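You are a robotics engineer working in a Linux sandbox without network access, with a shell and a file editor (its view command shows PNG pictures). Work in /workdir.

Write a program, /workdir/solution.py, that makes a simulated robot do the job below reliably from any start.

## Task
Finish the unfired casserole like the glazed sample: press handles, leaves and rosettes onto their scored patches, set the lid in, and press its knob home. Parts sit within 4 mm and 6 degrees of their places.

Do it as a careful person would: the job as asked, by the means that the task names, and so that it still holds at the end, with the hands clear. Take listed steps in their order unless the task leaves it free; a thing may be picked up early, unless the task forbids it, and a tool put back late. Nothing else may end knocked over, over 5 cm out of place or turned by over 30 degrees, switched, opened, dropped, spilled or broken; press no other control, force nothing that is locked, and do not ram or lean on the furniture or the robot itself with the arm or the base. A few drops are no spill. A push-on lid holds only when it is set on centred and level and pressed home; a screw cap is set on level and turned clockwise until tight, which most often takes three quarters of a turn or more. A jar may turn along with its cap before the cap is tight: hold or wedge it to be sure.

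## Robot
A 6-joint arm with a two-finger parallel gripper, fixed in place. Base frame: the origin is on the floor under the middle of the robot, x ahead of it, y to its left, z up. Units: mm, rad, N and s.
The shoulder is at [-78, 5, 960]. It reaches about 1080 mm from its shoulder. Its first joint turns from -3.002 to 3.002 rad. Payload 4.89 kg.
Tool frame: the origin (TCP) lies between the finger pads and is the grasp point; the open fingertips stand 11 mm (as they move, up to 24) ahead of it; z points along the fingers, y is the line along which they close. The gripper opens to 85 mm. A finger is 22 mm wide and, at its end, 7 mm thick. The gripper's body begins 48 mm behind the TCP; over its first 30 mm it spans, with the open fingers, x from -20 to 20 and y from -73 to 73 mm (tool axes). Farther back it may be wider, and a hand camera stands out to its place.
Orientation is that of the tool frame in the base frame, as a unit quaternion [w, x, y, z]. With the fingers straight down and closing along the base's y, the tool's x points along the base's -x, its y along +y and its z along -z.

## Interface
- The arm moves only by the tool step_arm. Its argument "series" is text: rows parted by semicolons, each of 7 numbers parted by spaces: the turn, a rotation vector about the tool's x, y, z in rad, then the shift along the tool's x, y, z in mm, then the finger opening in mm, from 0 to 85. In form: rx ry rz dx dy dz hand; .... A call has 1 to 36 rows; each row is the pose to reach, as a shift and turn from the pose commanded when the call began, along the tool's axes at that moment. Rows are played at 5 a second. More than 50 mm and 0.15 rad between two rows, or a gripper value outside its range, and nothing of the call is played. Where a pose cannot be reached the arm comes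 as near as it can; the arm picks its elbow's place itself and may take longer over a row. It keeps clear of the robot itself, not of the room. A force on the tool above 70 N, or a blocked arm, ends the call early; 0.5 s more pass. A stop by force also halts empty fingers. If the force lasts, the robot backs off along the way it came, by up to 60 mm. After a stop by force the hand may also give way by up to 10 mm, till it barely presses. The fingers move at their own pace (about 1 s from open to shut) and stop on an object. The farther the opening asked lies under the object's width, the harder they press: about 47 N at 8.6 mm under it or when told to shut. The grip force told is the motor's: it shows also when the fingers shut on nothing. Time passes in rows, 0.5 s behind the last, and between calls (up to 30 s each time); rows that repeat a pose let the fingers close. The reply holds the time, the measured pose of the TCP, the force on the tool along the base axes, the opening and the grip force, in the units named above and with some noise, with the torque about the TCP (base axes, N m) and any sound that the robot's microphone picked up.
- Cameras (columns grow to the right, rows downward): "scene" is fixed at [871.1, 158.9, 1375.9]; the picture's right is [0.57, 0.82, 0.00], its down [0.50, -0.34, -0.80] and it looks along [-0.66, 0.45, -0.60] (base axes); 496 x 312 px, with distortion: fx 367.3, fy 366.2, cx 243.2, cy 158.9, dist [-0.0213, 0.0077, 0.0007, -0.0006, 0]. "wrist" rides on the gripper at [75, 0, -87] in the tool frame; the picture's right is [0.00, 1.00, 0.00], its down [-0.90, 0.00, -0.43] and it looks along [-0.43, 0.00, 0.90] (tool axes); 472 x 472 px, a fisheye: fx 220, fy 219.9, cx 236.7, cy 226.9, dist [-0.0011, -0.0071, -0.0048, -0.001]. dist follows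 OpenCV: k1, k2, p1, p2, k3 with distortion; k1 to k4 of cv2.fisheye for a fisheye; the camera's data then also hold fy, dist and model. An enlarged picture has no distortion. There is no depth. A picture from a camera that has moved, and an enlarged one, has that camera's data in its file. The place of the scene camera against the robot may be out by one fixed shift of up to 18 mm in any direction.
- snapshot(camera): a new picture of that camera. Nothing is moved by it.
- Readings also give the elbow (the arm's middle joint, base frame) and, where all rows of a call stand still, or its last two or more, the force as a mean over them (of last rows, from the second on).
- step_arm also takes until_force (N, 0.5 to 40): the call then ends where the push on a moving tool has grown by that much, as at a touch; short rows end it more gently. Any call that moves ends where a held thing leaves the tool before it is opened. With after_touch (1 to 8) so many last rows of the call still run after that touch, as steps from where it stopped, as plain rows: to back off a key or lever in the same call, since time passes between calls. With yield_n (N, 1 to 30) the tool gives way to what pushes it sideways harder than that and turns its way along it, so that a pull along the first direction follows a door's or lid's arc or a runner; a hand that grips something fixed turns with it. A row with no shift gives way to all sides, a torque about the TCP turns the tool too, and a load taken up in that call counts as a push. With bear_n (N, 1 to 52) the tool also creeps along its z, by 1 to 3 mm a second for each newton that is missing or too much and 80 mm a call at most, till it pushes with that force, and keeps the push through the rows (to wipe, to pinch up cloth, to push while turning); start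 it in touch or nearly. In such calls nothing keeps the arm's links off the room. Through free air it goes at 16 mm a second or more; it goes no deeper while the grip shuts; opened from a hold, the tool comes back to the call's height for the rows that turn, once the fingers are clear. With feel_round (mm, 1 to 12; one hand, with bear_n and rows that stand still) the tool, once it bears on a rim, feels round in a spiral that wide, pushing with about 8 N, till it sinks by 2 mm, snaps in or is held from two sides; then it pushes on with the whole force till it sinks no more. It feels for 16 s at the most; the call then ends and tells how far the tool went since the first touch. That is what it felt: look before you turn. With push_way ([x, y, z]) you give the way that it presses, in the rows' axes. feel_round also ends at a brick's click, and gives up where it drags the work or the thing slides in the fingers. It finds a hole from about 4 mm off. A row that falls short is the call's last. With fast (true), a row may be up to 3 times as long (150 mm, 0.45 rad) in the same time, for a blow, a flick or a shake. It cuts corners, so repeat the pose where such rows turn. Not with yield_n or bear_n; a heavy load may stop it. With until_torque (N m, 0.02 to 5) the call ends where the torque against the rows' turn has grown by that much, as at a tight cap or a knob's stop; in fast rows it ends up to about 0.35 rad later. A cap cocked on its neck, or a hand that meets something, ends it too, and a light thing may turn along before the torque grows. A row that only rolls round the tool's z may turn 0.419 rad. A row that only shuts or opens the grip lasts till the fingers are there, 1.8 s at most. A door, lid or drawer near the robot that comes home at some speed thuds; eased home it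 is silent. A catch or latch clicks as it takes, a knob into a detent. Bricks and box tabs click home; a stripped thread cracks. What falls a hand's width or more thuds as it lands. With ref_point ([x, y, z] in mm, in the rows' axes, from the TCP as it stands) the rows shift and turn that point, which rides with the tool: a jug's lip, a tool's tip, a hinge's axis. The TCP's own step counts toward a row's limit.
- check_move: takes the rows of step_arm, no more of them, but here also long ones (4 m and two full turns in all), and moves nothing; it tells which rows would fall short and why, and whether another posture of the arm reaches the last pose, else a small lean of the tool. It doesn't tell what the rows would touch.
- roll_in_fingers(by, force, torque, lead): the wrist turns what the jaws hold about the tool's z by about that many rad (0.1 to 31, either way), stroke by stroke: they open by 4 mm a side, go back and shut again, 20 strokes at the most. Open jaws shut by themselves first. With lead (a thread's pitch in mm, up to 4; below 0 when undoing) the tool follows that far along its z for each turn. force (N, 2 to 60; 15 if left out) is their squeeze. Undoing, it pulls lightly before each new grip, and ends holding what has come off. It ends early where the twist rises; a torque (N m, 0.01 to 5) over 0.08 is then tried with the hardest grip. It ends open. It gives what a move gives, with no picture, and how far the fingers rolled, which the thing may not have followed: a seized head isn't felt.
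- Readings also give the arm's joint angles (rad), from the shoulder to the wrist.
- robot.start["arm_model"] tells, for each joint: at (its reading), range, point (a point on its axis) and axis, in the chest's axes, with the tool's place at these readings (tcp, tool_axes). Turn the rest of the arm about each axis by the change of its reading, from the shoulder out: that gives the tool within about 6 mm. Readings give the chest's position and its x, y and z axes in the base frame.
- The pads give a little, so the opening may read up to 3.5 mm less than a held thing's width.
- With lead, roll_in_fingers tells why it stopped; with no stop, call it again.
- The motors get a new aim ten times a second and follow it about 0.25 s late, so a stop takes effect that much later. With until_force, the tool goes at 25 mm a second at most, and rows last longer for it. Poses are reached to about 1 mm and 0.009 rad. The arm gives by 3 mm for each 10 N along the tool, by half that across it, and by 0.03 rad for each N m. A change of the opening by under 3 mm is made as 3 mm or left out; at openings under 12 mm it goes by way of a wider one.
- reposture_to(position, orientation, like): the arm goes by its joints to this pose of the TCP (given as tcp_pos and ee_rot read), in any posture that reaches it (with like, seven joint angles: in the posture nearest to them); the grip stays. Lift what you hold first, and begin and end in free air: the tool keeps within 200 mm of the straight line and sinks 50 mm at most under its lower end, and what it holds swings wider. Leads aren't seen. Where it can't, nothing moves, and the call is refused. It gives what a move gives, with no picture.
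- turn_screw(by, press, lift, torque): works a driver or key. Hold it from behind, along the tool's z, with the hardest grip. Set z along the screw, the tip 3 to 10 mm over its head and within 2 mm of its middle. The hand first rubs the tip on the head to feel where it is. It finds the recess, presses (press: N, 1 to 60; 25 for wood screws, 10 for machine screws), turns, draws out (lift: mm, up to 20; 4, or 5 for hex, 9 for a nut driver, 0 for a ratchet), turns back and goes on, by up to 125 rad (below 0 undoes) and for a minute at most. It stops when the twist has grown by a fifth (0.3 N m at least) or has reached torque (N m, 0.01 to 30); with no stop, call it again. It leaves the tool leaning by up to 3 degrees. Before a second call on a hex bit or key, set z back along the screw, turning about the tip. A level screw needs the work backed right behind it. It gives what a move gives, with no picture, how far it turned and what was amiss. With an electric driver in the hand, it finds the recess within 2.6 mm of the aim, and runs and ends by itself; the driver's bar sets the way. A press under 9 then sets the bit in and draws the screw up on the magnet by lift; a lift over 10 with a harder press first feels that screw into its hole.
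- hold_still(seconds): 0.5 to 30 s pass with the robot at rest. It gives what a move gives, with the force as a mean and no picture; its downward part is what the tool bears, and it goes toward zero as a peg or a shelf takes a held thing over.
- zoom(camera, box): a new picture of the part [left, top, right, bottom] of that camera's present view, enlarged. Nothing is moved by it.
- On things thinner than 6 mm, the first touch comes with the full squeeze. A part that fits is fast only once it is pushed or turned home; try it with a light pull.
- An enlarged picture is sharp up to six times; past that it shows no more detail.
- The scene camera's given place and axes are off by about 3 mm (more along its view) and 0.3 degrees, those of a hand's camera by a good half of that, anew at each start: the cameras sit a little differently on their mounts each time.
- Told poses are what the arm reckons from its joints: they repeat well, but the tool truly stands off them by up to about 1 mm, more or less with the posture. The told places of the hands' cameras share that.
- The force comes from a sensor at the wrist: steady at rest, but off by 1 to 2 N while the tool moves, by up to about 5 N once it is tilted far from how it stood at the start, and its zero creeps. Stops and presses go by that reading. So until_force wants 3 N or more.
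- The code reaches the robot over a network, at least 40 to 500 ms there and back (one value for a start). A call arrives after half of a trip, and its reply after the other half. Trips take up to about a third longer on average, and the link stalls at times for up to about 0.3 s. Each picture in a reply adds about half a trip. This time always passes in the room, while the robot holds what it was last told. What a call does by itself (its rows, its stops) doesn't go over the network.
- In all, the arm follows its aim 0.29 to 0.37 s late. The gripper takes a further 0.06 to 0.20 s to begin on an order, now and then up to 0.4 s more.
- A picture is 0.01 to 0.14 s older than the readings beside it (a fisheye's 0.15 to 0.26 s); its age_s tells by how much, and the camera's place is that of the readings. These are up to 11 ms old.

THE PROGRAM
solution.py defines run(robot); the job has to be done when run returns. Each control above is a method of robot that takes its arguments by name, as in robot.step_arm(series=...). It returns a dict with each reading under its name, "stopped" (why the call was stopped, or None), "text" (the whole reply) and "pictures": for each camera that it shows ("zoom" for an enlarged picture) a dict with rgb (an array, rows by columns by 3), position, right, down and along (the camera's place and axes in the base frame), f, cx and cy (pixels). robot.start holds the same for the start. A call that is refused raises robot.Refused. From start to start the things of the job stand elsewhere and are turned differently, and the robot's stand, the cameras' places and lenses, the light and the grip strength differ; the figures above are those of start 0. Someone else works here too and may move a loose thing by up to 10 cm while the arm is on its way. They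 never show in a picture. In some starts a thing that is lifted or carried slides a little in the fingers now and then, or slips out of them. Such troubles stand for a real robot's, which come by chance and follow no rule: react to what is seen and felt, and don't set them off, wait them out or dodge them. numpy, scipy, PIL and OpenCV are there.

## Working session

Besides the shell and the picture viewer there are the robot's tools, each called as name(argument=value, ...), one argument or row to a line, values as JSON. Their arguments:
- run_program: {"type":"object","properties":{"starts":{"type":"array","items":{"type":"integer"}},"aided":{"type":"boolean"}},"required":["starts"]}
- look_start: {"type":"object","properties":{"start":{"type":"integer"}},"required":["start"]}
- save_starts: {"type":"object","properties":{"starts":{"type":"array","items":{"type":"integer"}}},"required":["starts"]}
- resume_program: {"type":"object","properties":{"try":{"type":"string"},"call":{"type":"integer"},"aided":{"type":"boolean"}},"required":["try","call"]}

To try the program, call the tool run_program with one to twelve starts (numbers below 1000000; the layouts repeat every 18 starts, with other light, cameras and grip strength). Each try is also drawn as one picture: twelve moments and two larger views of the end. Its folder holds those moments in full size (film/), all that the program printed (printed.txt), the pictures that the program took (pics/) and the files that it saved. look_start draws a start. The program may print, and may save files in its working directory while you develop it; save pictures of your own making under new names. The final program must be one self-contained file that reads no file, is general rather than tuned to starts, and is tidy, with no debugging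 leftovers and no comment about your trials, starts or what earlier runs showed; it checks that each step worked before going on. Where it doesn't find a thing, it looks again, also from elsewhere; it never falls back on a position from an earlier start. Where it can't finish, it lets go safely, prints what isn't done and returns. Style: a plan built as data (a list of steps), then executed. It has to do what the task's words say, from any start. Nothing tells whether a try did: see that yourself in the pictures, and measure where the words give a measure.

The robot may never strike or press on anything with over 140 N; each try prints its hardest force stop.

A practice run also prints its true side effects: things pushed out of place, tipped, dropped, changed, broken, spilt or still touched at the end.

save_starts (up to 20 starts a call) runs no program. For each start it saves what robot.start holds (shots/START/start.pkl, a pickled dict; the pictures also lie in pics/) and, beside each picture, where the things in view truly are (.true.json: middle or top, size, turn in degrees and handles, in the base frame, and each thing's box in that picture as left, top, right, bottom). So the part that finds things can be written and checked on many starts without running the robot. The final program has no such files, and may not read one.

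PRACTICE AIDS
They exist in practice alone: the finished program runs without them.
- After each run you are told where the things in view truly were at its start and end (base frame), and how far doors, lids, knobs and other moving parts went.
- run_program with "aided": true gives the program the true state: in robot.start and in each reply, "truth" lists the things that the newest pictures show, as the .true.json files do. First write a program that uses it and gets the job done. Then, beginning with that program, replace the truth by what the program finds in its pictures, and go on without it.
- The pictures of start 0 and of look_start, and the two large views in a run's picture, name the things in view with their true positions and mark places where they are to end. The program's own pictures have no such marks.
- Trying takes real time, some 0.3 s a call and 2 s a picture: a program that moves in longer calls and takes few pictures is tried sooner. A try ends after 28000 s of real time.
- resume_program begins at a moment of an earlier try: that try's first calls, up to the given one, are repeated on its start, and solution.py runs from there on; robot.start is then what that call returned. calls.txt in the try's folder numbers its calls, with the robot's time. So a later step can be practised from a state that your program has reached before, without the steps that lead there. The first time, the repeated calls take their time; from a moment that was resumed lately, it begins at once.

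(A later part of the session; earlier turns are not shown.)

View /workdir/runs/130_start5001/film.png

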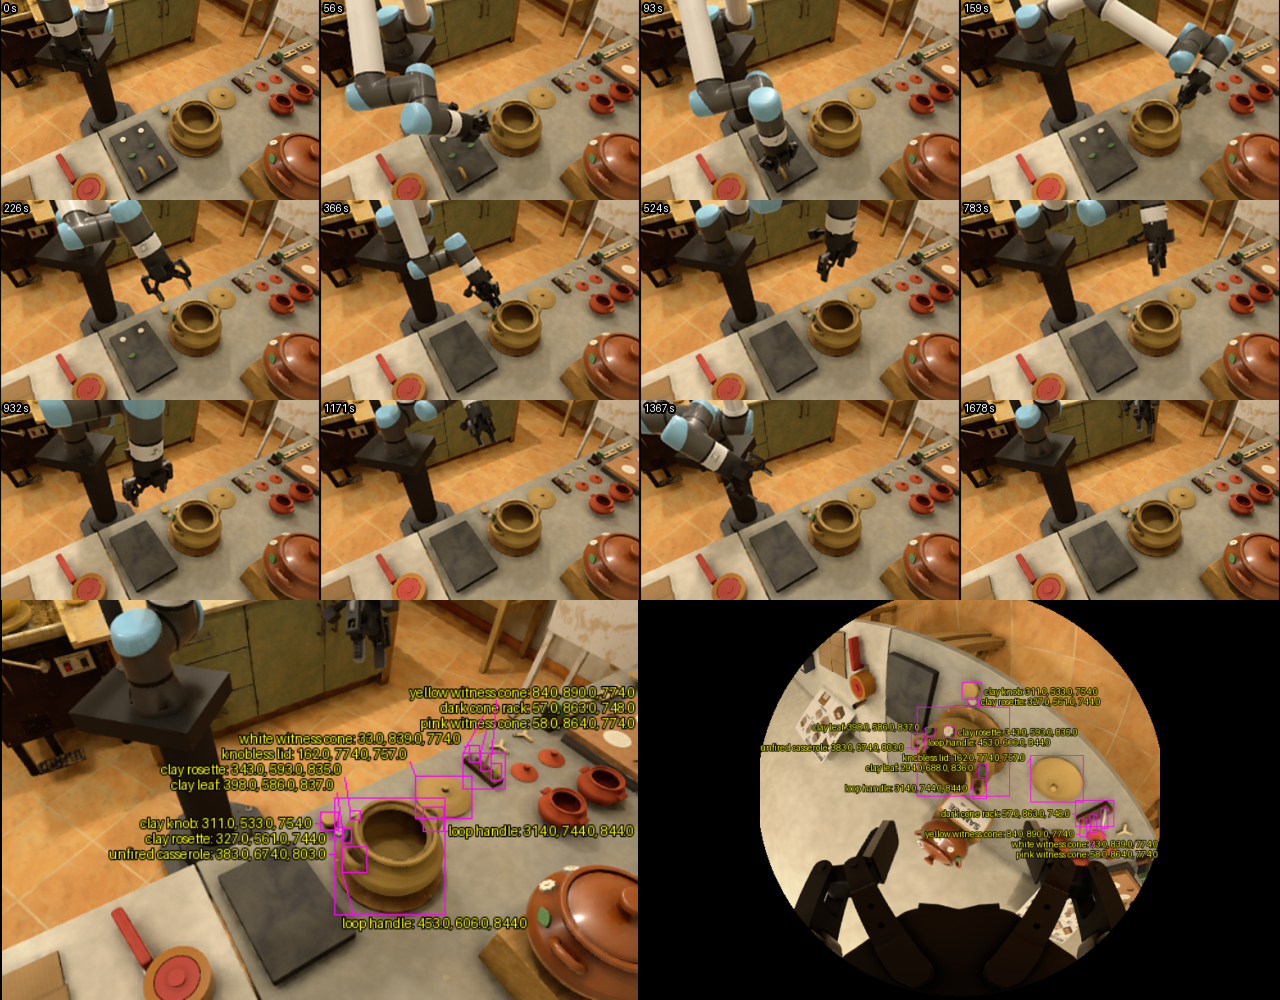

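```bash
cd /workdir && ls; cat build.sh x.sh en.sh; wc -l src/* 2>/dev/null; ls runs/130_start5001; ls runs/130_start5001/pics | wc -l; cat tmp/judge.py | head -80
```

```text
__pycache__
build.sh
d.sh
dev
dn.sh
en.sh
pics
runs
shots
solution.py
src
start0
tmp
x.sh
#!/bin/bash
# build.sh dev | final
cd /workdir
if [ "$1" = final ]; then cat src/a_base.py src/b_shapes.py src/c_sight.py src/d_job.py | grep -v '#D$' > solution.py
else cat src/a_base.py src/b_shapes.py src/c_sight.py src/d_job.py dev/tail.py > solution.py; fi
python -c "import ast;ast.parse(open('solution.py').read())" && wc -l solution.py
#!/bin/bash
cd /workdir; cat src/a_base.py src/b_shapes.py src/c_sight.py src/d_job.py dev/tail.py dev/xlib2.py > solution.py; echo "$1" >> solution.py
python -c "import runpy; runpy.run_path(\"solution.py\"); print(\"ok\")"
#!/bin/bash
cd /workdir; cat src/a_base.py src/b_shapes.py src/c_sight.py src/d_job.py dev/tail.py dev/endure.py > solution.py; echo "$1" >> solution.py
python -c "import runpy; runpy.run_path('solution.py'); print('ok')"
  254 src/a_base.py
  158 src/b_shapes.py
  245 src/c_sight.py
  856 src/d_job.py
 1513 total
calls.txt
film
film.png
pics
printed.txt
solution.py
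770
# judge.py: lines "start: x y z yaw ..." for 2 handles, 2 leaves, 2 rosettes, lid, knob, pot
import sys,numpy as np
c=np.cos(np.radians(46))
for line in sys.stdin:
    if not line.strip(): continue
    s,rest=line.split(':'); v=np.array(rest.replace(',',' ').split(),float).reshape(9,4); pot=v[8]; d=[];a=[]
    for i,(r,z,deg,per) in enumerate([(98.3,40.7,90,180)]*2+[(90.3,33.1,54,180)]*2+[(90.3,33.1,18,45)]*2):
        best=min(((np.linalg.norm(v[i,:3]-pot[:3]-(r*np.cos(b),r*np.sin(b),z)),b) for b in np.radians(pot[3]-90+np.array([deg,-deg]))))
        y=np.radians(v[i,3]-90)-best[1]; own=np.degrees(np.arctan2(np.sin(y)/c,np.cos(y)))
        d.append(best[0]); a.append(abs((own+per/2)%per-per/2))
    d+=[np.linalg.norm(v[6,:3]-pot[:3]-(0,0,70)),np.linalg.norm(v[7,:3]-v[6,:3]-(0,0,20))]
    print(s,'worst %.1f mm %.1f deg'%(max(d),max(a)),'OK' if max(d)<4 and max(a)<6 else 'BAD')
```

```bash
cd /workdir && sed -n 60,560p solution.py
```

```text
    return moved(T, UP * (z - T[2, 3]))


def apply(T, points):
    return np.asarray(points) @ T[:3, :3].T + T[:3, 3]


def lowest(T, points):
    return apply(T, points)[:, 2].min()


def turn_of(T):
    return Rotation.from_matrix(T[:3, :3]).as_rotvec()


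# ---------------------------------------------------------------- arm

BENCH = 740
CLEAR_HEIGHT = BENCH + 315
LINK_RADIUS = 62
PLUMB_REACH = 890       # how far out the arm reaches with its fingers straight down


class Trouble(Exception):
    """A step did not work out; it may be tried again."""


class Slipped(Trouble):
    """The held thing has left the fingers."""


class OutOfReach(Trouble):
    """The arm cannot get to a pose."""


class Lost(Trouble):
    """A thing is nowhere to be seen."""


class Arm:
    """Moves the tool through poses, and knows which poses it can reach."""

    def __init__(self, robot):
        self.robot = robot
        start, model = robot.start, robot.start["arm_model"]
        chest = pose(start["chest position"])
        chest[:3, :3] = np.transpose(start["chest axes"])
        self.joints = [i for i, axis in enumerate(model["axis"]) if norm(axis) > 0.5]
        self.zero = np.array(model["at"])[self.joints]
        self.limits = np.array(model["range"])[self.joints]
        self.points = apply(chest, model["point"])[self.joints]
        self.axes = unit(np.array(model["axis"])[self.joints] @ chest[:3, :3].T)
        self.home = chest @ frame(model["tcp"], model["tool_axes"][2], model["tool_axes"][0])
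        self.read(start)
        self.aim, self.hand, self.rest = self.tool, 85.0, self.force

    def read(self, reply):
        w, x, y, z = reply["ee_rot"]
        self.tool = pose(reply["tcp_pos"], Rotation.from_quat([x, y, z, w]).as_rotvec())
        self.angles = np.array(reply["joint angles"])[self.joints]
        self.force = np.array(reply.get("mean force", reply["force"]))
        self.width, self.squeeze = reply["grip_width"], reply["finger_force"]

    def outward(self, place):
        """The level direction from the robot to a place."""
        return level(bearing(place - self.points[0]))

    def forward(self, angles):
        """The tool's pose at these joint angles, and the joints' axes and places."""
        T, axes, points = np.eye(4), [], []
        for axis, point, angle in zip(self.axes, self.points, angles - self.zero):
            axes.append(T[:3, :3] @ axis)
            points.append(apply(T, point))
            T = T @ pose(point, axis * angle) @ pose(-point)
        return T @ self.home, np.array(axes), np.array(points)

    def solve(self, goal, spare=0.02):
        """Joint angles for a pose in the arm's present posture, with some roll of the wrist to spare; or None."""
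        angles = self.angles.copy()
        for _ in range(50):
            T, axes, points = self.forward(angles)
            error = np.r_[goal[:3, 3] - T[:3, 3], 300 * turn_of(goal @ inv(T))]
            if norm(error) < 0.3:
                angles[-1] = wrap(angles[-1])
                return angles if abs(angles[-1]) < self.limits[-1, 1] - spare else None
            jacobian = np.hstack([np.cross(axes, T[:3, 3] - points), 300 * axes]).T
            step = np.linalg.solve(jacobian.T @ jacobian + 25 * np.eye(6), jacobian.T @ error)
            angles += step / max(1, abs(step).max() / 0.35)
            angles[:-1] = np.clip(angles[:-1], *self.limits[:-1].T)
        return None

    def reaches(self, *goals, spare=15):
        """Whether all these poses can be reached, with some reach to spare."""
        return all(self.solve(moved(T, self.outward(T[:3, 3]) * extra), 0.3) is not None
                   for T in goals for extra in (spare, 0))

    def links(self, goal):
        """Points along the middle of the forearm and the wrist, with the tool at a pose that it reaches."""
        points = self.forward(self.solve(goal))[2]
        return np.linspace(points[2:-1], points[3:], 15).reshape(-1, 3)

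    def play(self, poses, hand=None, **options):
        """One step_arm call through these poses, with one opening or one for each; gives its reply."""
        openings = np.broadcast_to(self.hand if hand is None else hand, len(poses))
        steps = [inv(self.aim) @ T for T in poses]
        rows = (" ".join(f"{v:.4f}" for v in (*turn_of(S), *S[:3, 3], opening)) for S, opening in zip(steps, openings))
        reply = self.robot.step_arm(series=";".join(rows), **options)
        self.read(reply)
        self.aim, self.hand = self.tool if reply["stopped"] or "bear_n" in options else poses[-1], openings[-1]
        if "left the tool" in (reply["stopped"] or ""):
            raise Slipped("it slipped out of the fingers")
        return reply

    def still(self, rows=4, hand=None, **options):
        return self.play([self.aim] * rows, hand, **options)

    def path(self, goals, step):
        """Rows along straight lines through the goals; wide turns go the way that the joints allow."""
        rows, last, angles = [], self.aim, self.angles
        for goal in goals:
            turn = turn_of(inv(last) @ goal)
            count = int(np.ceil(max(norm(goal[:3, 3] - last[:3, 3]) / step, norm(turn) / 0.12, 1)))
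            ends = self.solve(goal)
            if ends is None and count > 4:
                raise OutOfReach("a pose is out of reach")
            ends = angles if ends is None else ends
            by_joints = abs(ends - angles).max() > 0.4
            if by_joints:
                count = max(count, int(np.ceil(abs(ends - angles).sum() / 0.1)))
            for share in np.arange(1, count) / count:
                T = self.forward(angles + (ends - angles) * share)[0] if by_joints else last @ pose(turn=turn * share)
                T[:3, 3] = last[:3, 3] + (goal[:3, 3] - last[:3, 3]) * share
                rows.append(T)
            rows.append(goal)
            last, angles = goal, ends
        return rows

    def move(self, *goals, hand=None, step=40, touch=None):
        """Go through the goals. With touch (N) it stops at a contact, and tells whether there was one."""
        rows = self.path(goals, step) + [goals[-1]]
        options = {"until_force": touch} if touch else {}
        for first in range(0, len(rows), 36):
            stopped = self.play(rows[first:first + 36], hand, **options)["stopped"]
            if stopped and touch:
                return True
            if stopped:
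                raise Trouble(f"the arm was stopped: {stopped}")
        miss = self.tool[:3, 3] - self.aim[:3, 3]
        if norm(miss) > 6:
            self.aim = self.tool
            raise OutOfReach("the arm fell short")
        self.aim = moved(self.aim, miss / 2)
        return False

    def travel(self, goal, hand=None):
        """Go to a pose by way of a height that clears everything on the bench."""
        self.move(self.above(self.aim), self.above(goal), goal, hand=hand)

    def above(self, T):
        """A pose over T at the travelling height, drawn in toward the robot as far as its reach demands."""
        raised = at_height(T, max(T[2, 3], CLEAR_HEIGHT))
        options = (moved(raised, -pull * self.outward(T[:3, 3])) for pull in range(0, 200, 20))
        return next((option for option in options if self.reaches(option, spare=5)), T)

    def withdraw(self, shift, hand=None, step=15):
        """Take the opened fingers off a thing, which may be told as the thing leaving them."""
        goal = moved(self.aim, shift)
        with suppress(OutOfReach):
            try:
                self.move(goal, hand=hand, step=step)
            except Slipped:
                self.move(goal, step=step)

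    def feel(self, way, depth, force, step):
        """Go this way, by depth at most, till the tool bears lightly on something; gives the pose of the touch."""
        self.still(3)
        self.rest, goal = self.force, moved(self.aim, way * depth)
        while self.move(goal, step=step, touch=force):
            touch = self.aim
            self.play([moved(touch, way)] * 3)
            if self.push(way) > 1:
                return touch
            if (goal - self.aim)[:3, 3] @ way < 0:
                break
        raise Trouble("it met nothing where it was to touch")

    def push(self, way):
        """How much harder the tool pushes this way than before it last felt for something."""
        return (self.rest - self.force) @ way

    def bear(self, way, force):
        """Creep on from a touch, by a few mm at most, till the tool pushes with this force."""
        for _ in range(6):
            if self.push(way) < force:
                self.play([moved(self.aim, way / 2)] * 3)


# ---------------------------------------------------------------- shapes


class Shape:
    """A solid given by its signed distance function. Its origin is the middle of its foot."""

    def __init__(self, distance, radius, height, shell=1.5, tries=300000):
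        self.distance, self.radius, self.height = distance, radius, height
        low, high = np.array([-radius, -radius, 0]) - shell, np.array([radius, radius, height]) + shell
        cloud = np.random.default_rng(0).uniform(low, high, (tries, 3))
        cloud = cloud[abs(distance(cloud) - 0.6 * shell) < 0.4 * shell]
        for _ in range(2):
            slope = np.stack([distance(cloud + d) - distance(cloud - d) for d in 0.1 * np.eye(3)], -1) / 0.2
            self.normals = unit(slope + 1e-9)
            self.points = cloud - self.normals * (distance(cloud) / (norm(slope, axis=1) + 1e-9))[:, None]
            cloud = self.points + self.normals * shell / 2

    def hides(self, points, eye):
        """Which points lie behind the solid, seen from eye."""
        rays = unit(eye - points)
        middle = ((UP * self.height / 2 - points) * rays).sum(1, keepdims=True)
        first = np.maximum(middle - self.radius, 0)
        steps = first + np.linspace(0.1, 1, 24) ** 1.5 * np.maximum(middle + self.radius - first, 0)
        return self.distance(points[:, None] + rays[:, None] * steps[..., None]).min(1) < -0.3

    def grazed(self, eye):
        """Points where the line of sight grazes the solid, the truest first, and their outward directions."""
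        slant = abs(np.einsum("ij,ij->i", self.normals, unit(self.points - eye)))
        chosen = np.flatnonzero(slant < 0.1)
        chosen = chosen[np.argsort(slant[chosen])]
        return self.points[chosen], self.normals[chosen]

    def outline(self, eye, spacing):
        """The grazed points that can be seen from eye, thinned out to this spacing."""
        points, normals = self.grazed(eye)
        cells = np.floor(unit(points - eye) * norm(eye) / spacing) @ (1, 1e4, 1e8)
        chosen = np.unique(cells, return_index=True)[1]
        chosen = chosen[~self.hides(points[chosen], eye)]
        return points[chosen], normals[chosen]

    def resting(self, degrees):
        """Its pose on a level top when it is tipped sideways by so much, with its top toward x."""
        T = pose(turn=(0, rad(degrees), 0)) @ pose(-UP * self.height / 2, UP * np.pi / 2)
        return moved(T, -UP * apply(T, self.points)[:, 2].min())


def turned(profile, swell=lambda angle: 1):
    """Distance function of a profile (radius, height) swept round z; swell scales the radius by the bearing."""
    corners = np.array(profile, float)
    corners = np.vstack([corners, corners[::-1] * (-1, 1)])
    r, z = np.arange(0, corners[:, 0].max() + 8, 0.25), np.arange(-8, corners[:, 1].max() + 8, 0.25)
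    grid = np.stack(np.meshgrid(r, z, indexing="ij"), -1)
    table, inside = np.full(grid.shape[:2], np.inf), np.zeros(grid.shape[:2], bool)
    for a, b in zip(corners, np.roll(corners, 1, 0)):
        share = np.clip((grid - a) @ (b - a) / ((b - a) @ (b - a)), 0, 1)
        table = np.minimum(table, norm(grid - a - share[..., None] * (b - a), axis=-1))
        if a[1] != b[1]:
            crossing = a[0] + (z - a[1]) * (b[0] - a[0]) / (b[1] - a[1])
            inside ^= ((a[1] > z) != (b[1] > z)) & (r[:, None] < crossing)
    table[inside] *= -1

    def distance(p):
        radius = np.hypot(p[..., 0], p[..., 1]) / swell(np.arctan2(p[..., 1], p[..., 0]))
        beyond = np.hypot(np.maximum(radius - r[-1], 0), p[..., 2] - np.clip(p[..., 2], z[0], z[-1]))
        return ndimage.map_coordinates(table, [4 * radius, 4 * (p[..., 2] - z[0])], order=1, mode="nearest") + beyond
    return distance


HANDLE_FOOT = turned([(8.1, 0), (8, 1.5), (5.8, 9.5)])


def handle_distance(p):
    x, y, z = abs(p[..., 0]), p[..., 1], p[..., 2] - 3.5
    arch = np.sqrt((np.hypot(x, np.maximum(z, 0)) - 21.2) ** 2 + y ** 2 + np.minimum(z, 0) ** 2) - 5.8
    return np.minimum(np.maximum(arch, -p[..., 2]), HANDLE_FOOT(np.stack([x - 21.2, y, p[..., 2]], -1)))


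def leaf_swell(angle):
    across = 10.2 * abs(np.sin(angle))
    return (np.hypot(across, 15.55) - across) / 8.4


def rosette_swell(angle):
    return 0.92 + 0.08 * np.cos(8 * angle)


def block(p, size):
    """Distance from a block of this size with slightly rounded edges."""
    beyond = abs(p - UP * size[2] / 2) - np.array(size) / 2 + 2
    return norm(np.maximum(beyond, 0), axis=-1) + np.minimum(beyond.max(-1), 0) - 2


# A patch on the pot's shoulder; and for each patch its bearing in degrees, its half length and its half width.
SEAT = frame((87.3, 0, 93.3), (np.sin(rad(46)), 0, np.cos(rad(46))), (0, 1, 0))
PATCHES = {90: (33.4, 12), -90: (33.4, 12), 54: (17.6, 9.8), -54: (17.6, 9.8), 18: (13.5, 13.5), -18: (13.5, 13.5)}


def seat_on(pot, degrees):
    """The pose of a scored patch: z stands out of the pot's shoulder, x runs round the pot."""
    return pot @ pose(turn=UP * rad(degrees)) @ SEAT


class Pot(Shape):
    """The casserole on its bat. Its x axis points between the two round patches."""

    def __init__(self):
        profile = [(108, 0), (110.2, 2.3), (110.2, 8.2), (68, 8.2), (80, 21), (87.4, 31), (94.3, 43), (99.4, 57),
                   (100.3, 65), (99.3, 76), (97.5, 80), (86.3, 92.3), (76, 102), (72, 112), (74, 117.6), (77.1, 118.9),
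                   (78.4, 122), (77.1, 125.1), (74, 126.4), (71, 126.2), (69.2, 124), (68.7, 115.5), (59.8, 115),
                   (60, 110), (90, 75), (92, 55), (62, 15)]
        super().__init__(turned(profile), 110, 126, shell=3, tries=1200000)
        ring = level(np.linspace(0, 2 * np.pi, 120, endpoint=False))
        self.patches = [(seat_on(np.eye(4), degrees), ring * (a, b, 0) - 0.9 * UP, unit(ring * (b, a, 0)))
                        for degrees, (a, b) in PATCHES.items()]

    def grazed(self, eye):
        curves = [(apply(seat, points), normals @ seat[:3, :3].T) for seat, points, normals in self.patches
                  if unit(eye - seat[:3, 3]) @ seat[:3, 2] > 0.3]
        return tuple(map(np.vstack, zip(*curves, super().grazed(eye))))


HANDLE = Shape(handle_distance, 30, 31, tries=600000)
LEAF = Shape(turned([(7.4, 0), (8.4, 1.4), (8.4, 5.9), (7.5, 8.3)], leaf_swell), 17, 8.3, tries=100000)
ROSETTE = Shape(turned([(12.5, 0), (12.5, 5.8), (11.1, 7.6)], rosette_swell), 13, 8, tries=100000)
LID = Shape(turned([(66.5, 0), (66.5, 5.2), (50, 13), (30, 20), (8, 23), (8, 33), (6.5, 35)]),
            67, 35, shell=2.5, tries=600000)
KNOB = Shape(turned([(13, 0), (12, 9), (19.2, 17), (18.9, 23.2), (17.3, 25.6), (8, 28)]), 20, 28, tries=150000)
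SLAB = Shape(lambda p: block(p, (170, 240, 25)), 150, 25, shell=3)
POT = Pot()
POT_HULL = Shape(turned([(110, 0), (110, 8), (99, 76), (78, 125)]), 110, 126, shell=4, tries=100000)
SAMPLE = Shape(turned([(68, 110), (87, 133), (99, 159), (98, 181), (72, 214), (78, 224), (10, 240), (19, 262)]),
               100, 262, shell=4)
SAMPLE_HULL = Shape(lambda p: np.minimum(block(p, (180, 200, 115)), SAMPLE.distance(p) - 10), 140, 272, tries=10000)

# Lines that show on a leaf, a rosette and a lid that lie face up, and in the mouth of a pot that has no lid.
VEIN = np.linspace((-10, 0, 8.3), (10, 0, 8.3), 40)
BOSS = 4.2 * level(np.linspace(0, 2 * np.pi, 40)) + 7.6 * UP
STUB = 7.5 * level(np.linspace(0, 2 * np.pi, 40)) + 34 * UP
GALLERY = 60 * level(np.linspace(0, 2 * np.pi, 120)) + 115 * UP


def fingertips(opening):
    """How far the fingertips stand ahead of the TCP."""
    return np.interp(opening, (0, 25, 40, 60, 85), (24.3, 24.2, 23, 19.5, 11))


def hand_outline(opening):
    """Points round the gripper, its camera and the wrist in the tool's frame, with a little to spare."""
    backs = np.r_[0:24:4, 24:115:8]
    half_x = np.interp(backs, (32, 44, 105), (11, 20, 23))
    half_y = np.interp(backs, (0, 44, 100, 125), (opening / 2 + 7, opening / 2 + 33, 70, 44))
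    inner_y = np.interp(backs, (50, 70), (opening / 2, 20))
    body = [np.column_stack([x * half_x, y, fingertips(opening) - backs])
            for x in (-1, 0, 1) for y in (-half_y, -inner_y, inner_y, half_y)]
    wrist = [54 * level(rad(np.arange(0, 360, 20))) - back * UP for back in range(92, 280, 20)]
    return np.vstack([*body, *wrist, *product((61, 81, 101), (-20, 0, 20), (-120, -80))])


# ---------------------------------------------------------------- sight


def sample(image, pixels):
    """Image values at an array (..., 2) of pixel places; zero outside."""
    count = pixels.size // 2
    places = np.zeros((count // 1024 + 1, 1024, 2), np.float32)
    places.reshape(-1, 2)[:count] = pixels.reshape(-1, 2)
    values = cv2.remap(image, places, None, cv2.INTER_LINEAR).reshape(-1, *image.shape[2:])
    return values[:count].reshape(pixels.shape[:-1] + image.shape[2:])


def blur(image, sigma):
    return cv2.GaussianBlur(image, (0, 0), sigma) if sigma else image


class View:
    """A picture of the hand camera, with the camera's pose and the hand's state."""

    def __init__(self, picture, tool, opening, mount):
        self.picture, self.tool, self.opening = picture, tool, opening
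        self.camera = pose(picture["position"] + tool[:3, :3] @ mount)
        self.camera[:3, :3] = np.column_stack([picture["right"], picture["down"], picture["along"]])
        self.eye = self.camera[:3, 3]
        red, green, blue = np.log(np.moveaxis(picture["rgb"].astype(np.float32), -1, 0) + 12)
        self.colour = np.dstack([green, red - green, green - blue])
        self.fields = {}

    def project(self, points):
        p, c = self.picture, (points - self.eye) @ self.camera[:3, :3]
        side = np.hypot(c[..., 0], c[..., 1]) + 1e-9
        if p.get("model") == "fisheye":
            angle = np.arctan2(side, c[..., 2])
            scale = angle * np.polyval([*p["dist"][::-1], 1], angle ** 2) / side
        else:
            scale = 1 / np.maximum(c[..., 2], 1e-3)
        return c[..., :2] * scale[..., None] * (p["f"], p.get("fy", p["f"])) + (p["cx"], p["cy"])

    def shows(self, points):
        """Which points are in the picture and not behind the gripper."""
        pixels, (rows, columns) = self.project(points), self.colour.shape[:2]
        inside = ((pixels > 4) & (pixels < (columns - 5, rows - 5))).all(-1)
        inside &= unit(points - self.eye) @ self.camera[:3, 2] > 0.45
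        eye, ends = apply(inv(self.tool), self.eye), apply(inv(self.tool), points)
        for x in np.linspace(-12, 12, 5):
            share = (eye[0] - x) / np.maximum(eye[0] - ends[..., 0], 1e-3)
            side = abs(eye[1] + share * (ends[..., 1] - eye[1])) - self.opening / 2
            back = fingertips(self.opening) + 1 - (eye[2] + share * (ends[..., 2] - eye[2]))
            inside &= (share > 1) | (back < 0) | ((back < 55) & ((side < -1) | (side > 10 + 0.7 * back)))
        return inside

    def edges(self, sigma):
        """The field of edges, evened in strength, as the cosine and sine of twice their direction."""
        if not self.fields:
            colour = blur(self.colour * np.float32((1, 2, 1.5)), 1.0)
            dy, dx = np.gradient(colour, axis=(0, 1))
            xx, yy, xy = (dx * dx).sum(-1), (dy * dy).sum(-1), (dx * dy).sum(-1)
            self.fields[0] = np.dstack([xx - yy, 2 * xy]) / (2 * blur(xx + yy, 3) + 0.012 ** 2)[..., None]
        if sigma not in self.fields:
            self.fields[sigma] = blur(self.fields[0], sigma)
        return self.fields[sigma]

    def paint(self, name, bench, shaded=False):
        """How well each pixel has the colour of this name, from 0 to 1, given the colour of the bench."""
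        light, red, yellow = np.moveaxis(self.colour - np.float32(bench), -1, 0)
        grey = ramp(yellow, 0.25, 0.12) * ramp(abs(red), 0.22, 0.12)
        return {"clay": ramp(yellow, 0.08, 0.28) * ramp(red, -0.06, 0.03) * ramp(red, 0.42, 0.3),
                "glaze": ramp(red, 0.25, 0.4),
                "green": ramp(red, -0.06, -0.22),
                "white": grey if shaded else grey * ramp(light, -0.45, 0.3),
                "slate": grey * ramp(light, -0.25, -0.55) * ramp(light, -1.8, -1.3)}[name]

    def grain(self, place):
        """The size of a pixel at a place, in mm."""
        return norm(place - self.eye) / self.picture["f"]

    def outline(self, shape, T, covers=()):
        """The outline of a shape at pose T as seen here: points (shape's frame), pixels, outward directions."""
        eye = apply(inv(T), self.eye)
        points, normals = shape.outline(eye, 5 * self.grain(T[:3, 3]))
        seen = self.shows(apply(T, points))
        for other, place in covers:
            seen &= ~other.hides(apply(inv(place) @ T, points), apply(inv(place), self.eye))
        points, normals = points[seen], normals[seen]
        pixels = self.project(apply(T, points))
        along = self.project(apply(T, points + 0.1 * np.cross(normals, unit(points - eye)))) - pixels
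        outward = self.project(apply(T, points + 0.1 * normals)) - pixels
        across = unit(along[:, ::-1] * (1, -1) + 1e-12)
        return points, pixels, across * np.sign((across * outward).sum(1))[:, None]


def ramp(values, low, high):
    return np.clip((values - low) / (high - low), 0, 1)


def disc(centre, radius, step):
    """A level grid of places round centre."""
    marks = np.arange(-radius, radius + step / 2, step)
    grid = np.stack(np.meshgrid(marks, marks, [0]), -1).reshape(-1, 3)
    return centre + grid[norm(grid, axis=1) <= radius]


def search(view, shape, paint, stances, places, least=0.2):
    """Scores and poses (a stance at a place) where the paint fills the shape's outline and ends there, best first."""
    middles = places + apply(stances[0], UP * shape.height / 2)
    reach = int(shape.radius / view.grain(places.mean(0))) | 1
    in_sight = view.shows(middles[:, None] + shape.radius / 2 * level(rad([0, 120, 240]))).any(1)
    places = places[in_sight & (sample(cv2.blur(paint, (reach, reach)), view.project(middles)) > 0.12)]
    tiles = np.floor(5 * unit(places - view.eye)) @ (1, 1e2, 1e4)
    scores = np.zeros((len(stances), len(places)))
    for tile in np.unique(tiles):
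        here = places[tiles == tile]
        margin = max(1.5, shape.radius / 20, 1.3 * view.grain(here[0]))
        for row, stance in zip(scores, stances):
            points, normals = shape.outline(apply(inv(stance), view.eye - here.mean(0)), shape.radius / 5)
            inner, outer = (sample(paint, view.project(here[:, None] + apply(stance, points + normals * side)))
                            for side in (-margin, margin))
            row[tiles == tile] = (inner - outer).mean(1)
    best, scores, found = scores.argmax(0), scores.max(0), []
    while scores.max(initial=0) > least and len(found) < 5:
        i = scores.argmax()
        found.append((scores[i], moved(stances[best[i]], places[i])))
        scores[norm(places - places[i], axis=1) < max(13, shape.radius / 3)] = 0
    return found


def bench_colour(view, centre):
    """The commonest colour among the lighter and greyer places round centre."""
    places = disc(centre, 330, 8)
    colours = sample(view.colour, view.project(places[view.shows(places)]))
    colours = colours[colours[:, 0] > np.percentile(colours[:, 0], 35)]
    tint = colours[:, 1] + colours[:, 2]
    colour = np.median(colours[tint < np.percentile(tint, 25) + 0.12], 0)
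    for _ in range(3):
        colour = np.median(colours[norm((colours - colour) * (1, 3, 2), axis=1) < 0.25], 0)
    return colour


def doubled(directions):
    x, y = directions.T
    return np.float32(np.column_stack([x * x - y * y, 2 * x * y]))


def fit(views, shape, guess, spread, covers=(), axes=None):
    """The pose near guess that best lays the shape's outline on the edges in the views.
```

```bash
cd /workdir && sed -n 560,1020p solution.py
```

```text
    spread tells how far the guess may be out, along (mm) and about (degrees) the axes, which default to its own.
    """
    rng, scale = np.random.default_rng(0), np.r_[spread[:3], rad(spread[3:])]
    axes, freedoms = guess if axes is None else axes, np.diag(scale)[scale > 0]

    def placed(change):
        return axes @ pose(*np.split(change @ freedoms, 2)) @ inv(axes) @ guess

    def scorer(view, start, sigma):
        points, pixels, outward = view.outline(shape, placed(start), covers)
        slopes = [100 * (view.project(apply(placed(start + d), points)) - pixels) for d in 0.01 * np.eye(len(start))]
        return lambda changes: np.tensordot(
            sample(view.edges(sigma), pixels + np.tensordot(changes - start, slopes, 1)), doubled(outward))

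    best, scatter, count = np.zeros(len(freedoms)), np.eye(len(freedoms)), 2000
    for sigma in (5, 2.5, 1.2, 0):
        scorers = [scorer(view, best, sigma) for view in views]
        for _ in range(3):
            changes = np.vstack([best, rng.multivariate_normal(best, scatter, count)])
            scores = sum(score(changes) for score in scorers)
            elite = changes[np.argsort(0.01 * max(scores.max(), 1) * (changes ** 2).sum(1) - scores)[:20]]
            best, count = elite[0], 300
            scatter = 0.25 * scatter + (elite - best).T @ (elite - best) / len(elite)
    return placed(best)


def match(view, shape, T, covers=()):
    """The share of the shape's outline that lies on an edge."""
    _, pixels, outward = view.outline(shape, T, covers)
    near = pixels + outward * np.arange(-1, 2)[:, None, None]
    return ((sample(view.edges(0), near) * doubled(outward)).sum(-1).max(0) > 0.4).sum() / max(len(pixels), 20)


def filled(view, shape, T, paint, covers=()):
    """How well the paint fills the shape's outline."""
    _, pixels, outward = view.outline(shape, T, covers)
    return sample(paint, pixels - outward * 2.5 / view.grain(T[:3, 3])).sum() / max(len(pixels), 20)


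def marked(view, T, line):
    """Whether a line on the thing at pose T is seen."""
    pixels = view.project(apply(T, line))
    along, shifts = unit(np.gradient(pixels, axis=0)), disc(np.zeros(3), 1.2, 0.2)[:, None, :2] / view.grain(T[:3, 3])
    return (sample(view.edges(1.2), pixels + shifts) * doubled(along)).sum(-1).mean(1).min() < -0.22


def fit_in_gap(view, shape, guess, covers):
    """The pose, shifted level from guess, at which the shape stands out best from the dark gap round it."""
    points, _, outward = view.outline(shape, guess, covers)
    shifts, step = disc(np.zeros(3), 4, 0.2), outward * 0.6 / view.grain(guess[:3, 3])
    pixels, light = view.project(apply(guess, points) + shifts[:, None]), blur(view.colour[..., 0], 1)
    return moved(guess, shifts[(sample(light, pixels - step) - sample(light, pixels + step)).sum(1).argmax()])


def facing(view, pot):
    """The pot, turned so that its scored patches begin and end where the view shows dark spots on its shoulder."""
    rings = np.array([apply(seat, ring) for seat, ring, _ in POT.patches])
    ends = np.array([outward[:, 0] for _, _, outward in POT.patches])
    options = [pot @ pose(turn=UP * angle) for angle in rad(np.arange(360))]
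    light = [(sample(view.colour, view.project(apply(T, rings)))[..., 0] * ends).sum() for T in options]
    return options[np.argmax(sum(np.roll(light, -step) - np.roll(light, step) for step in (1, 2)))]


class Eye:
    """Takes pictures with the hand camera. mount is how far the camera truly sits from its told place."""

    def __init__(self, robot, arm):
        self.robot, self.arm, self.mount = robot, arm, np.zeros(3)
        self.first = self.view(robot.start["pictures"]["wrist"])

    def view(self, picture):
        return View(picture, self.arm.tool, self.arm.width, self.mount)

    def whole(self):
        return self.view(self.robot.snapshot(camera="wrist")["pictures"]["wrist"])

    def zoom(self, place, radius):
        """An enlarged picture of what lies within radius of a place."""
        first = self.first
        place = apply(first.tool @ inv(self.arm.tool), place)
        half = np.clip(np.arctan(radius / norm(place - first.eye)) * first.picture["f"], 40, 200)
        middle = np.clip(first.project(place), half, np.array(first.colour.shape[1::-1]) - half)
        box = np.r_[middle - half, middle + half].astype(int).tolist()
        return self.view(self.robot.zoom(camera="wrist", box=box)["pictures"]["zoom"])

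    def stand(self, place, distance, side=UP, x=None):
        """A pose of the tool from which a place is seen from this side, or from as near to it as the arm reaches."""
        outward, offset = self.arm.outward(place), apply(inv(self.first.tool), self.first.eye)
        for lean in np.arange(0, 1, 0.15):
            back = unit(side - lean * outward)
            T = frame(place + back * distance, -back, -outward if x is None else x) @ pose(-offset)
            if self.arm.reaches(T):
                return T
        raise OutOfReach("a place to look from is out of reach")


# ---------------------------------------------------------------- the things and their places


@dataclass(frozen=True, eq=False)
class Kind:
    """A kind of loose thing, and how it is pinched when it stands upright."""
    name: str
    shape: Shape
    paint: str
    folds: int              # it looks the same this many ways round
    width: float            # across the pinch
    grip: float             # the opening asked to hold it
    ease: float             # the opening that frees it
    pinch: float            # the height of the pinch over its foot
    depth: float = 0        # how far the pinch lies behind the fingertips
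    sway: float = 0         # how far it may tip sideways on its foot, in degrees
    swivel: float = 0       # how far it may turn between the pads, in degrees
    low: float = 0          # how far down its patch it is set, to keep the upper finger off the pot's neck
    mark: object = None     # a line that shows on its upper face alone
    tips: tuple = (0,)      # by how many degrees it may lie tipped over
    topple: float = 50      # from how many degrees of tip it rights itself when it is let go

    @property
    def spare(self):
        """How much wider than a pinch the fingers open when it has fallen."""
        return max(self.ease - self.width, 7)

    def hold(self, lean):
        """The tool's pose in the thing's frame; the tool leans about the line along which the fingers close."""
        corner = max(0, 11 * np.sin(lean) - self.depth)
        pinch = pose((-corner, 0, self.pinch + corner), (0, lean, 0))
        return pinch @ frame(UP * (fingertips(self.width) - self.depth), -UP, (1, 0, 0))

    def stances(self):
        """The poses in which it may stand upright."""
        return turns(24 // self.folds if self.folds < ROUND else 1, 2 * np.pi / self.folds)

    def rests(self):
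        """The poses in which it may lie."""
        return [turn @ rest for rest in map(self.shape.resting, self.tips) for turn in turns(12)]

    def middle(self, T):
        return apply(T, UP * self.shape.height / 2)

    def face_up(self, view, T):
        return self.mark is None or marked(view, T, self.mark)


def turns(count, whole=2 * np.pi):
    return [pose(turn=UP * whole * i / count) for i in range(count)]


ROUND = 12
HANDLES = Kind("handle", HANDLE, "clay", 2, width=11.2, grip=8.4, ease=15.4, pinch=25, depth=13, sway=4, swivel=0.7,
               tips=(0, 95), topple=9)
LEAVES = Kind("leaf", LEAF, "green", 2, width=16.8, grip=14, ease=22, pinch=2.2, swivel=2, mark=VEIN,
              tips=(0, 90, 180))
ROSETTES = Kind("rosette", ROSETTE, "white", 8, width=24, grip=21, ease=27.4, pinch=2.8, swivel=3, low=0.7,
                mark=BOSS, tips=(0, 90, 180))
LIDS = Kind("lid", LID, "clay", ROUND, width=15.6, grip=0, ease=36, pinch=25, mark=STUB, tips=(0, 70, 154), topple=75)
KNOBS = Kind("knob", KNOB, "clay", ROUND, width=37.2, grip=0, ease=56, pinch=20, depth=10, tips=(0, 70, 180), topple=15)


def arch_pinch(along, about):
    """A pinch across a handle's arch, at an angle along the arch and an angle about it."""
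    spoke = np.array([np.cos(along), 0, np.sin(along)])
    way = np.sin(about) * spoke + (0, np.cos(about), 0)
    return 3.5 * UP + spoke * (21.2 - 2.3 * np.sin(about) ** 2), way, 11.4 + 4 * np.sin(about), 25 + 35 * np.sin(about)


def rim_pinch(spoke):
    """A pinch of the lid's rim by its two faces, in this direction from its middle."""
    return 54.3 * spoke + 3.8 * UP, unit(0.47 * spoke + UP), 13, 80


# Where a fallen thing may be pinched: the middle of the pinch, its direction, its width and how slippery it is.
PINCHES = {HANDLES: [(1.5 * UP, level(0), 57.5, 50), *(arch_pinch(along, about) for along in rad([45, 90, 135])
                                                 for about in rad(np.arange(0, 180, 15)))],
           LEAVES: [(4 * UP, level(0), 32, 60), (4 * UP, level(np.pi / 2), 16.8, 15), (4 * UP, UP, 8.3, 10)],
           ROSETTES: [(4 * UP, UP, 10, 20), *((4 * UP, way, 24, 15) for way in level(rad(np.arange(0, 180, 22.5))))],
           LIDS: [*((29 * UP, way, 15.6, 20) for way in level(rad(np.arange(0, 180, 30)))),
                  *map(rim_pinch, level(rad(np.arange(0, 360, 15))))],
           KNOBS: [(20 * UP, way, 37.2, 40) for way in level(rad(np.arange(0, 180, 15)))]}

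# By how many degrees the hand may lean to pinch a fallen thing.
LEANS = (0, 15, -15, 30, -30, 44, -44, 52, -52, 60, -60)
# Where on the pads the middle of a pinch may lie: aside, and behind the fingertips.
PADS = ((0, 5), (0, 2), (6, 4), (-6, 4), (8, 2), (-8, 2), (9, 1), (-9, 1))

BAT_HEIGHT = 8.2
LID_SEAT = pose(UP * 116)
KNOB_SEAT = pose(UP * 23)


def offset(seat, T):
    """How far a thing is off its seat: shifts in mm and turns in degrees, in the seat's axes."""
    return np.r_[apply(inv(seat), T[:3, 3]), np.degrees(turn_of(inv(seat) @ T))]


def laid_on(seat, T):
    """T brought down onto the plane of the seat, keeping its sideways tip and its turn."""
    x, y, _, tip, _, turn = offset(seat, T)
    return seat @ pose((x, y, 0), rad([tip, 0, turn]))


def lean_of(T):
    """How many degrees a pose's z axis is from straight down."""
    return np.degrees(np.arccos(np.clip(-T[2, 2], -1, 1)))


def lean_limit(up):
    """How many degrees the hand may lean when this direction in it is to point up: more with its camera on top."""
    return 44 + 16 * max(np.cos(bearing(up)), 0)


def downward(place):
    """Straight down; or down and outward, at a place too far for that."""
    return max(norm(place[:2]) - PLUMB_REACH, 0) / 200 * level(bearing(place)) - UP


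def way_out(tool):
    """Poses that take the hand back and up from a pose, and then stand it straight."""
    way = [moved(tool @ pose(-back * UP), up * UP) for back, up in ((10, 2), (25, 8), (40, 20), (40, 45))]
    return [*way, frame(way[-1][:3, 3], downward(way[-1][:3, 3]), np.cross(UP, tool[:3, 1]))]


# ---------------------------------------------------------------- the job


class Job:
    """What is known of the bench, and the actions that the plan's steps are made of."""

    def __init__(self, robot):
        self.robot, self.arm = robot, Arm(robot)
        self.eye, self.chance = Eye(robot, self.arm), np.random.default_rng(0)
        self.pot = None         # the pot's pose
        self.slab = None        # the slab's pose
        self.sample = []        # the shape and the pose of the glazed sample on its plinth, if it is near
        self.bench = None       # the bench's colour
        self.haunts = {}        # for each kind, where to look for it first
        self.misses = []        # the places at which the fingers went for a thing in vain
        self.failed = []        # the tool's poses at pinches that failed
        self.sought = None      # the kind that the present step is about
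        self.held = None        # the kind of what is in the fingers
        self.way = []           # the poses through which it was carried
        self.begun = []         # the steps that were begun, each time anew
        self.placed = set()     # the steps whose things were left on their seats

    # ---- finding

    def survey(self):
        """Find the pot and the slab, and where the other things are likely to be."""
        scene = self.robot.start["pictures"]["scene"]
        eye, along = np.array(scene["position"]), np.array(scene["along"])
        aim = eye + along * (BENCH - eye[2]) / along[2]
        for centre in [aim, *(aim + 200 * level(rad(np.arange(0, 360, 90))))]:
            self.arm.travel(self.eye.stand(centre, 510), hand=85)
            view = self.eye.whole()
            self.bench = bench_colour(view, centre)
            clay, slate = view.paint("clay", self.bench), view.paint("slate", self.bench)
            pots = search(view, POT_HULL, clay, turns(1), disc(centre, 450, 6))
            slabs = search(view, SLAB, slate, turns(36, np.pi), disc(centre, 450, 8))
            if not pots or not slabs or pots[0][0] < 0.6:
                continue
            pot, self.slab = pots[0][1], fit([view], SLAB, slabs[0][1], (8, 8, 0, 0, 0, 4))
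            if match(view, SLAB, self.slab, [(POT_HULL, pot)]) < 0.6:
                continue
            for kind in (HANDLES, LEAVES, ROSETTES):
                self.haunts[kind] = [self.slab[:3, 3]]
            places = self.open_places(view, pot, disc(pot[:3, 3], 420, 3))
            for kind in (LIDS, KNOBS):
                self.haunts[kind] = [T[:3, 3] for _, T in search(view, kind.shape, clay, turns(1), places)[:2]]
            if self.measure_pot(pot):
                return self.find_sample()
        raise Trouble("the casserole and the slab were not found")

    def measure_pot(self, pot):
        """Fix the pot's pose, and the camera's true place on the hand, from several sides."""
        self.arm.travel(self.eye.stand(pot[:3, 3], 400))
        view = self.eye.zoom(apply(pot, UP * 70), 135)
        pot = facing(view, fit([view], POT, pot, (8, 8, 0, 0, 0, 0)))
        views = [self.look_at_pot(pot, degrees) for degrees in (-50, 0, 50)]
        terms = np.vstack([np.hstack([np.eye(3)[:, :2], -view.tool[:3, :3]]) for view in views])
        for spread in ((4, 4, 4, 0, 0, 2), (1.5, 1.5, 1.5, 0, 0, 1)):
            views = [View(view.picture, view.tool, view.opening, self.eye.mount) for view in views]
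            fits = [fit([view], POT, pot, spread) for view in views]
            places = np.concatenate([T[:3, 3] - UP * BENCH for T in fits])
            x, y, *shift = np.linalg.lstsq(terms, places, rcond=None)[0]
            pot = pose((x, y, BENCH), UP * bearing(sum(T[:3, 0] for T in fits)))
            self.eye.mount = self.eye.mount + shift
        if min(match(view, POT, T) for view, T in zip(views, fits)) < 0.6 or norm(self.eye.mount) > 15:
            self.eye.mount = np.zeros(3)
            return False
        self.pot = pot
        return True

    def find_sample(self):
        """Look past the pot for the glazed sample, which the arm has to keep off."""
        for degrees in (50, 0, -50):
            self.look_at_pot(self.pot, degrees)
            view, places = self.eye.whole(), disc(self.pot[:3, 3], 500, 10)
            for _, guess in search(view, SAMPLE, view.paint("glaze", self.bench), turns(1), places, least=0.15):
                seen = fit([view], SAMPLE, guess, (12, 12, 0, 0, 0, 0))
                if match(view, SAMPLE, seen) > 0.5 and norm((seen - self.pot)[:3, 3]) > 220:
                    self.sample = [(SAMPLE_HULL, frame(seen[:3, 3], UP, self.pot[:3, 0]))]
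                    return

    def look_at_pot(self, pot, degrees):
        """A view of the whole pot from above and from this side of its front."""
        front, middle = bearing(pot[:3, 0]), apply(pot, UP * 100)
        side = unit(level(front + rad(degrees)) + 1.45 * UP)
        if self.arm.aim[2, 3] < BENCH + 135:
            self.arm.move(self.arm.above(self.arm.aim))
        self.arm.move(self.eye.stand(middle, 270, side, level(front - 0.8 * rad(degrees))), hand=85)
        return self.eye.zoom(middle, 135)

    def track_pot(self, view, covers=()):
        """Follow the pot, which slides a little under a push."""
        pot = fit([view], POT, self.pot, (3, 3, 0, 0, 0, 1.5), covers)
        self.pot = pot if match(view, POT, pot, covers) > 0.5 else None
        if self.pot is None:
            raise Trouble("the casserole is not where it was")

    def open_places(self, view, pot, places):
        """These places set down on the slab, the bat or the bench, without those that the pot hides."""
        on_slab = (abs(apply(inv(self.slab), places)[:, :2]) < (85, 120)).all(1)
        on_bat = norm(apply(inv(pot), places)[:, :2], axis=1) < 110
        places = np.column_stack([places[:, :2], BENCH + SLAB.height * on_slab + BAT_HEIGHT * on_bat])
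        return places[~POT_HULL.hides(apply(inv(pot), places + 10 * UP), apply(inv(pot), view.eye))]

    def sees(self, view, kind, T, covers=(), least=0.58):
        """Whether the view shows the outline and the colour of such a thing at pose T."""
        edges = match(view, kind.shape, T, covers)
        paint = filled(view, kind.shape, T, view.paint(kind.paint, self.bench, shaded=True), covers)
        return edges > least and paint > 0.3

    def look_from(self, side, place, radius):
        """A view of a place from this side, or None where the arm does not get there."""
        for distance in (400, 320, 250):
            with suppress(OutOfReach):
                tool = self.eye.stand(place, distance, side)
                if self.room(tool, 85) > 25:
                    self.arm.travel(tool, hand=85)
                    return self.eye.zoom(place, radius)
        return None

    def slants(self, place):
        """Sides from which a place is seen aslant, past the pot and not from beyond."""
        sides = unit(level(bearing(place - self.pot[:3, 3]) + rad([45, -45, 0, 90, -90, 135, -135, 180])) + 1.1 * UP)
        return [side for side in sides if side @ self.arm.outward(place) < 0.3
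                and not POT.hides(apply(inv(self.pot), [place]), apply(inv(self.pot), place + 400 * side))[0]]

    def look_for(self, kind, centre, side):
        """A loose thing of this kind near a place: its pose and whether it stands upright, or None."""
        wide = self.look_from(side, centre, 195)
        if wide is None:
            return None
        paint, places = wide.paint(kind.paint, self.bench), self.open_places(wide, self.pot, disc(centre, 195, 2.5))
        for _, guess in search(wide, kind.shape, paint, kind.stances(), places):
            view = self.eye.zoom(kind.middle(guess), kind.shape.radius + 25)
            thing = fit([view], kind.shape, guess, (3, 3, 0, 0, 0, 8 * (kind.folds < ROUND)))
            if kind.face_up(view, thing) and self.sees(view, kind, thing, least=0.85) and not self.missed(thing):
                return thing, True
        guesses = search(wide, kind.shape, paint, kind.rests(), places, least=0.12)
        spots = [np.r_[kind.middle(T)[:2], lowest(T, kind.shape.points)] for _, T in guesses]
        if kind.folds == ROUND and norm((centre - self.pot[:3, 3])[:2]) < 90:
            spots.insert(0, np.r_[centre[:2], BENCH + 125])
        for spot, view in [(spot, self.eye.zoom(spot, kind.shape.radius + 35)) for spot in spots]:
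            thing = self.locate(kind, spot, view)
            if thing is not None and self.missed(thing) < 6:
                upright = lean_of(thing) > 176 and kind.face_up(view, thing) and not self.missed(thing)
                return frame(thing[:3, 3], UP, thing[:3, 0]) if upright else thing, upright
        return None

    def missed(self, thing):
        """How often the fingers have gone for something at this pose in vain."""
        return sum(norm(thing[:3, 3] - miss) < 8 for miss in self.misses)

    def locate(self, kind, spot, view):
        """The pose of a thing that lies anyhow near a spot, from a view of it and two more; None if it isn't there."""
        shape, covers, views = kind.shape, self.solids(), [view]

        def refit(T, across, up, tilt):
            return fit(views, shape, T, (across, across, up, tilt, tilt, tilt), covers, pose(kind.middle(T)))

        def merit(T):
            marks = [marked(v, T, kind.mark) for v in views
                     if kind.mark is not None and unit(v.eye - T[:3, 3]) @ T[:3, 2] > 0.3]
            edges = np.mean([match(v, shape, T, covers) for v in views])
            buried = np.mean(self.gaps(apply(T, shape.points[::20])) < -3.5)
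            return edges - 1.5 * buried + 0.2 * any(marks) - 0.1 * bool(marks)

        guesses = [moved(rest, spot + self.chance.normal(0, shape.radius / 5, 3) * (1, 1, 0))
                   for rest in kind.rests() * (6 // len(kind.tips))]
        guesses = [refit(T, shape.radius / 4, 0, 15) for T in guesses]
        guesses = [T for T in guesses if self.sees(view, kind, T, covers, least=0.65)]
        if not guesses:
            return None
        middle = kind.middle(max(guesses, key=merit))
        others = (self.look_from(side, middle, shape.radius + 30) for side in self.slants(middle))
        views += islice(filter(None, others), 2)
        thing = refit(max((refit(T, 2, 6, 12) for T in guesses), key=merit), 1, 1, 4)
        sure = len(views) > 1 and merit(thing) > 0.7 and self.sees(view, kind, thing, covers)
        return self.settled(kind, thing) if sure else None

    def settled(self, kind, thing):
        """The thing brought to rest on the bench, the bat or the slab, if it nearly does."""
        lift = min(BENCH + np.array([0, BAT_HEIGHT, SLAB.height]) - lowest(thing, kind.shape.points), key=abs)
        return moved(thing, lift * UP) if abs(lift) < 3 else thing

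    def find(self, kind):
        """Look for a loose thing of this kind where it is likely to be, then all round the pot."""
        foot, sides = self.pot[:3, 3], level(bearing(self.pot[:3, 0]) + rad([0, 60, -60, 120, -120]))
        looks = [(centre, UP) for centre in (*self.haunts[kind], *(foot + 220 * sides))]
        looks += [(foot + 100 * side, unit(side + UP)) for side in sides[:3]]
        for centre, side in looks:
            found = self.look_for(kind, centre, side)
            if found:
                return found
        raise Lost(f"no loose {kind.name} was found")

    def free_place(self):
        """The place on the slab that is farthest from the parts on it."""
        self.arm.travel(self.eye.stand(self.slab[:3, 3], 400), hand=85)
        view, grid = self.eye.zoom(self.slab[:3, 3], 170), disc(UP * 25, 150, 4)
        self.slab = fit([view], SLAB, self.slab, (5, 5, 0, 0, 0, 1.5), [(POT, self.pot)])
        paint = np.max([view.paint(kind.paint, self.bench) for kind in (HANDLES, LEAVES, ROSETTES)], axis=0)
        top, inner = (apply(self.slab, grid[(abs(grid[:, :2]) < half).all(1)]) for half in ((78, 113), (50, 75)))
        parts = top[sample(blur(paint, 2), view.project(top)) > 0.5]
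        room = norm(inner[:, None] - parts, axis=2).min(1, initial=75)
        return inner[np.argmax(room - 0.05 * norm(inner - self.slab[:3, 3], axis=1))]

    # ---- taking and carrying

    def solids(self, but=None):
        """The shapes and poses of the sample, the slab, the pot and what is on it, but for one step's thing."""
        trimmings = [(step.kind.shape, self.pot @ step.seat) for step in self.placed - {but}]
        return [(SLAB, self.slab), (POT, self.pot), *trimmings, *self.sample]

    def gaps(self, points):
        """How far each of these points keeps off the solids; the pot is given a wider berth."""
        return np.min([shape.distance(apply(inv(T), points)) - 1.5 * (shape is POT) for shape, T in self.solids()], 0)

    def room(self, tool, opening):
        """How far the hand keeps off the bench and the solids."""
        hand = apply(tool, hand_outline(opening))
        return min(hand[:, 2].min() - BENCH, self.gaps(hand).min())

    def reaches(self, *goals, spare=5):
        """Whether the arm gets to all these poses with its links well off the solids."""
        arm = self.arm
        return arm.reaches(*goals, spare=spare) and all(self.gaps(arm.links(T)).min() > LINK_RADIUS for T in goals)

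    def handiest(self, T, count, hold, rise, opening=None):
        """T turned by a count-th of a turn or several, to where the arm holds it best and can lift it; or None."""
        options = sorted((T @ turn for turn in turns(count)), key=lambda P: P[:3, 0] @ self.arm.outward(P[:3, 3]))
        return next((P for P in options[:max(2, count // 2)]
                     if (opening is None or self.room(moved(P @ hold, UP), opening) > 3)
                     and self.reaches(P @ hold, P @ pose(UP * rise) @ hold, spare=15)), None)

    def plan_hold(self, kind, thing, seat):
        """The hold with the least lean, and how the upright thing and its seat are turned for it; or None."""
        for lean in rad([0, 10, 15, 20, 25, 30, 35]):
            hold, is_round = kind.hold(lean), kind.folds == ROUND
```

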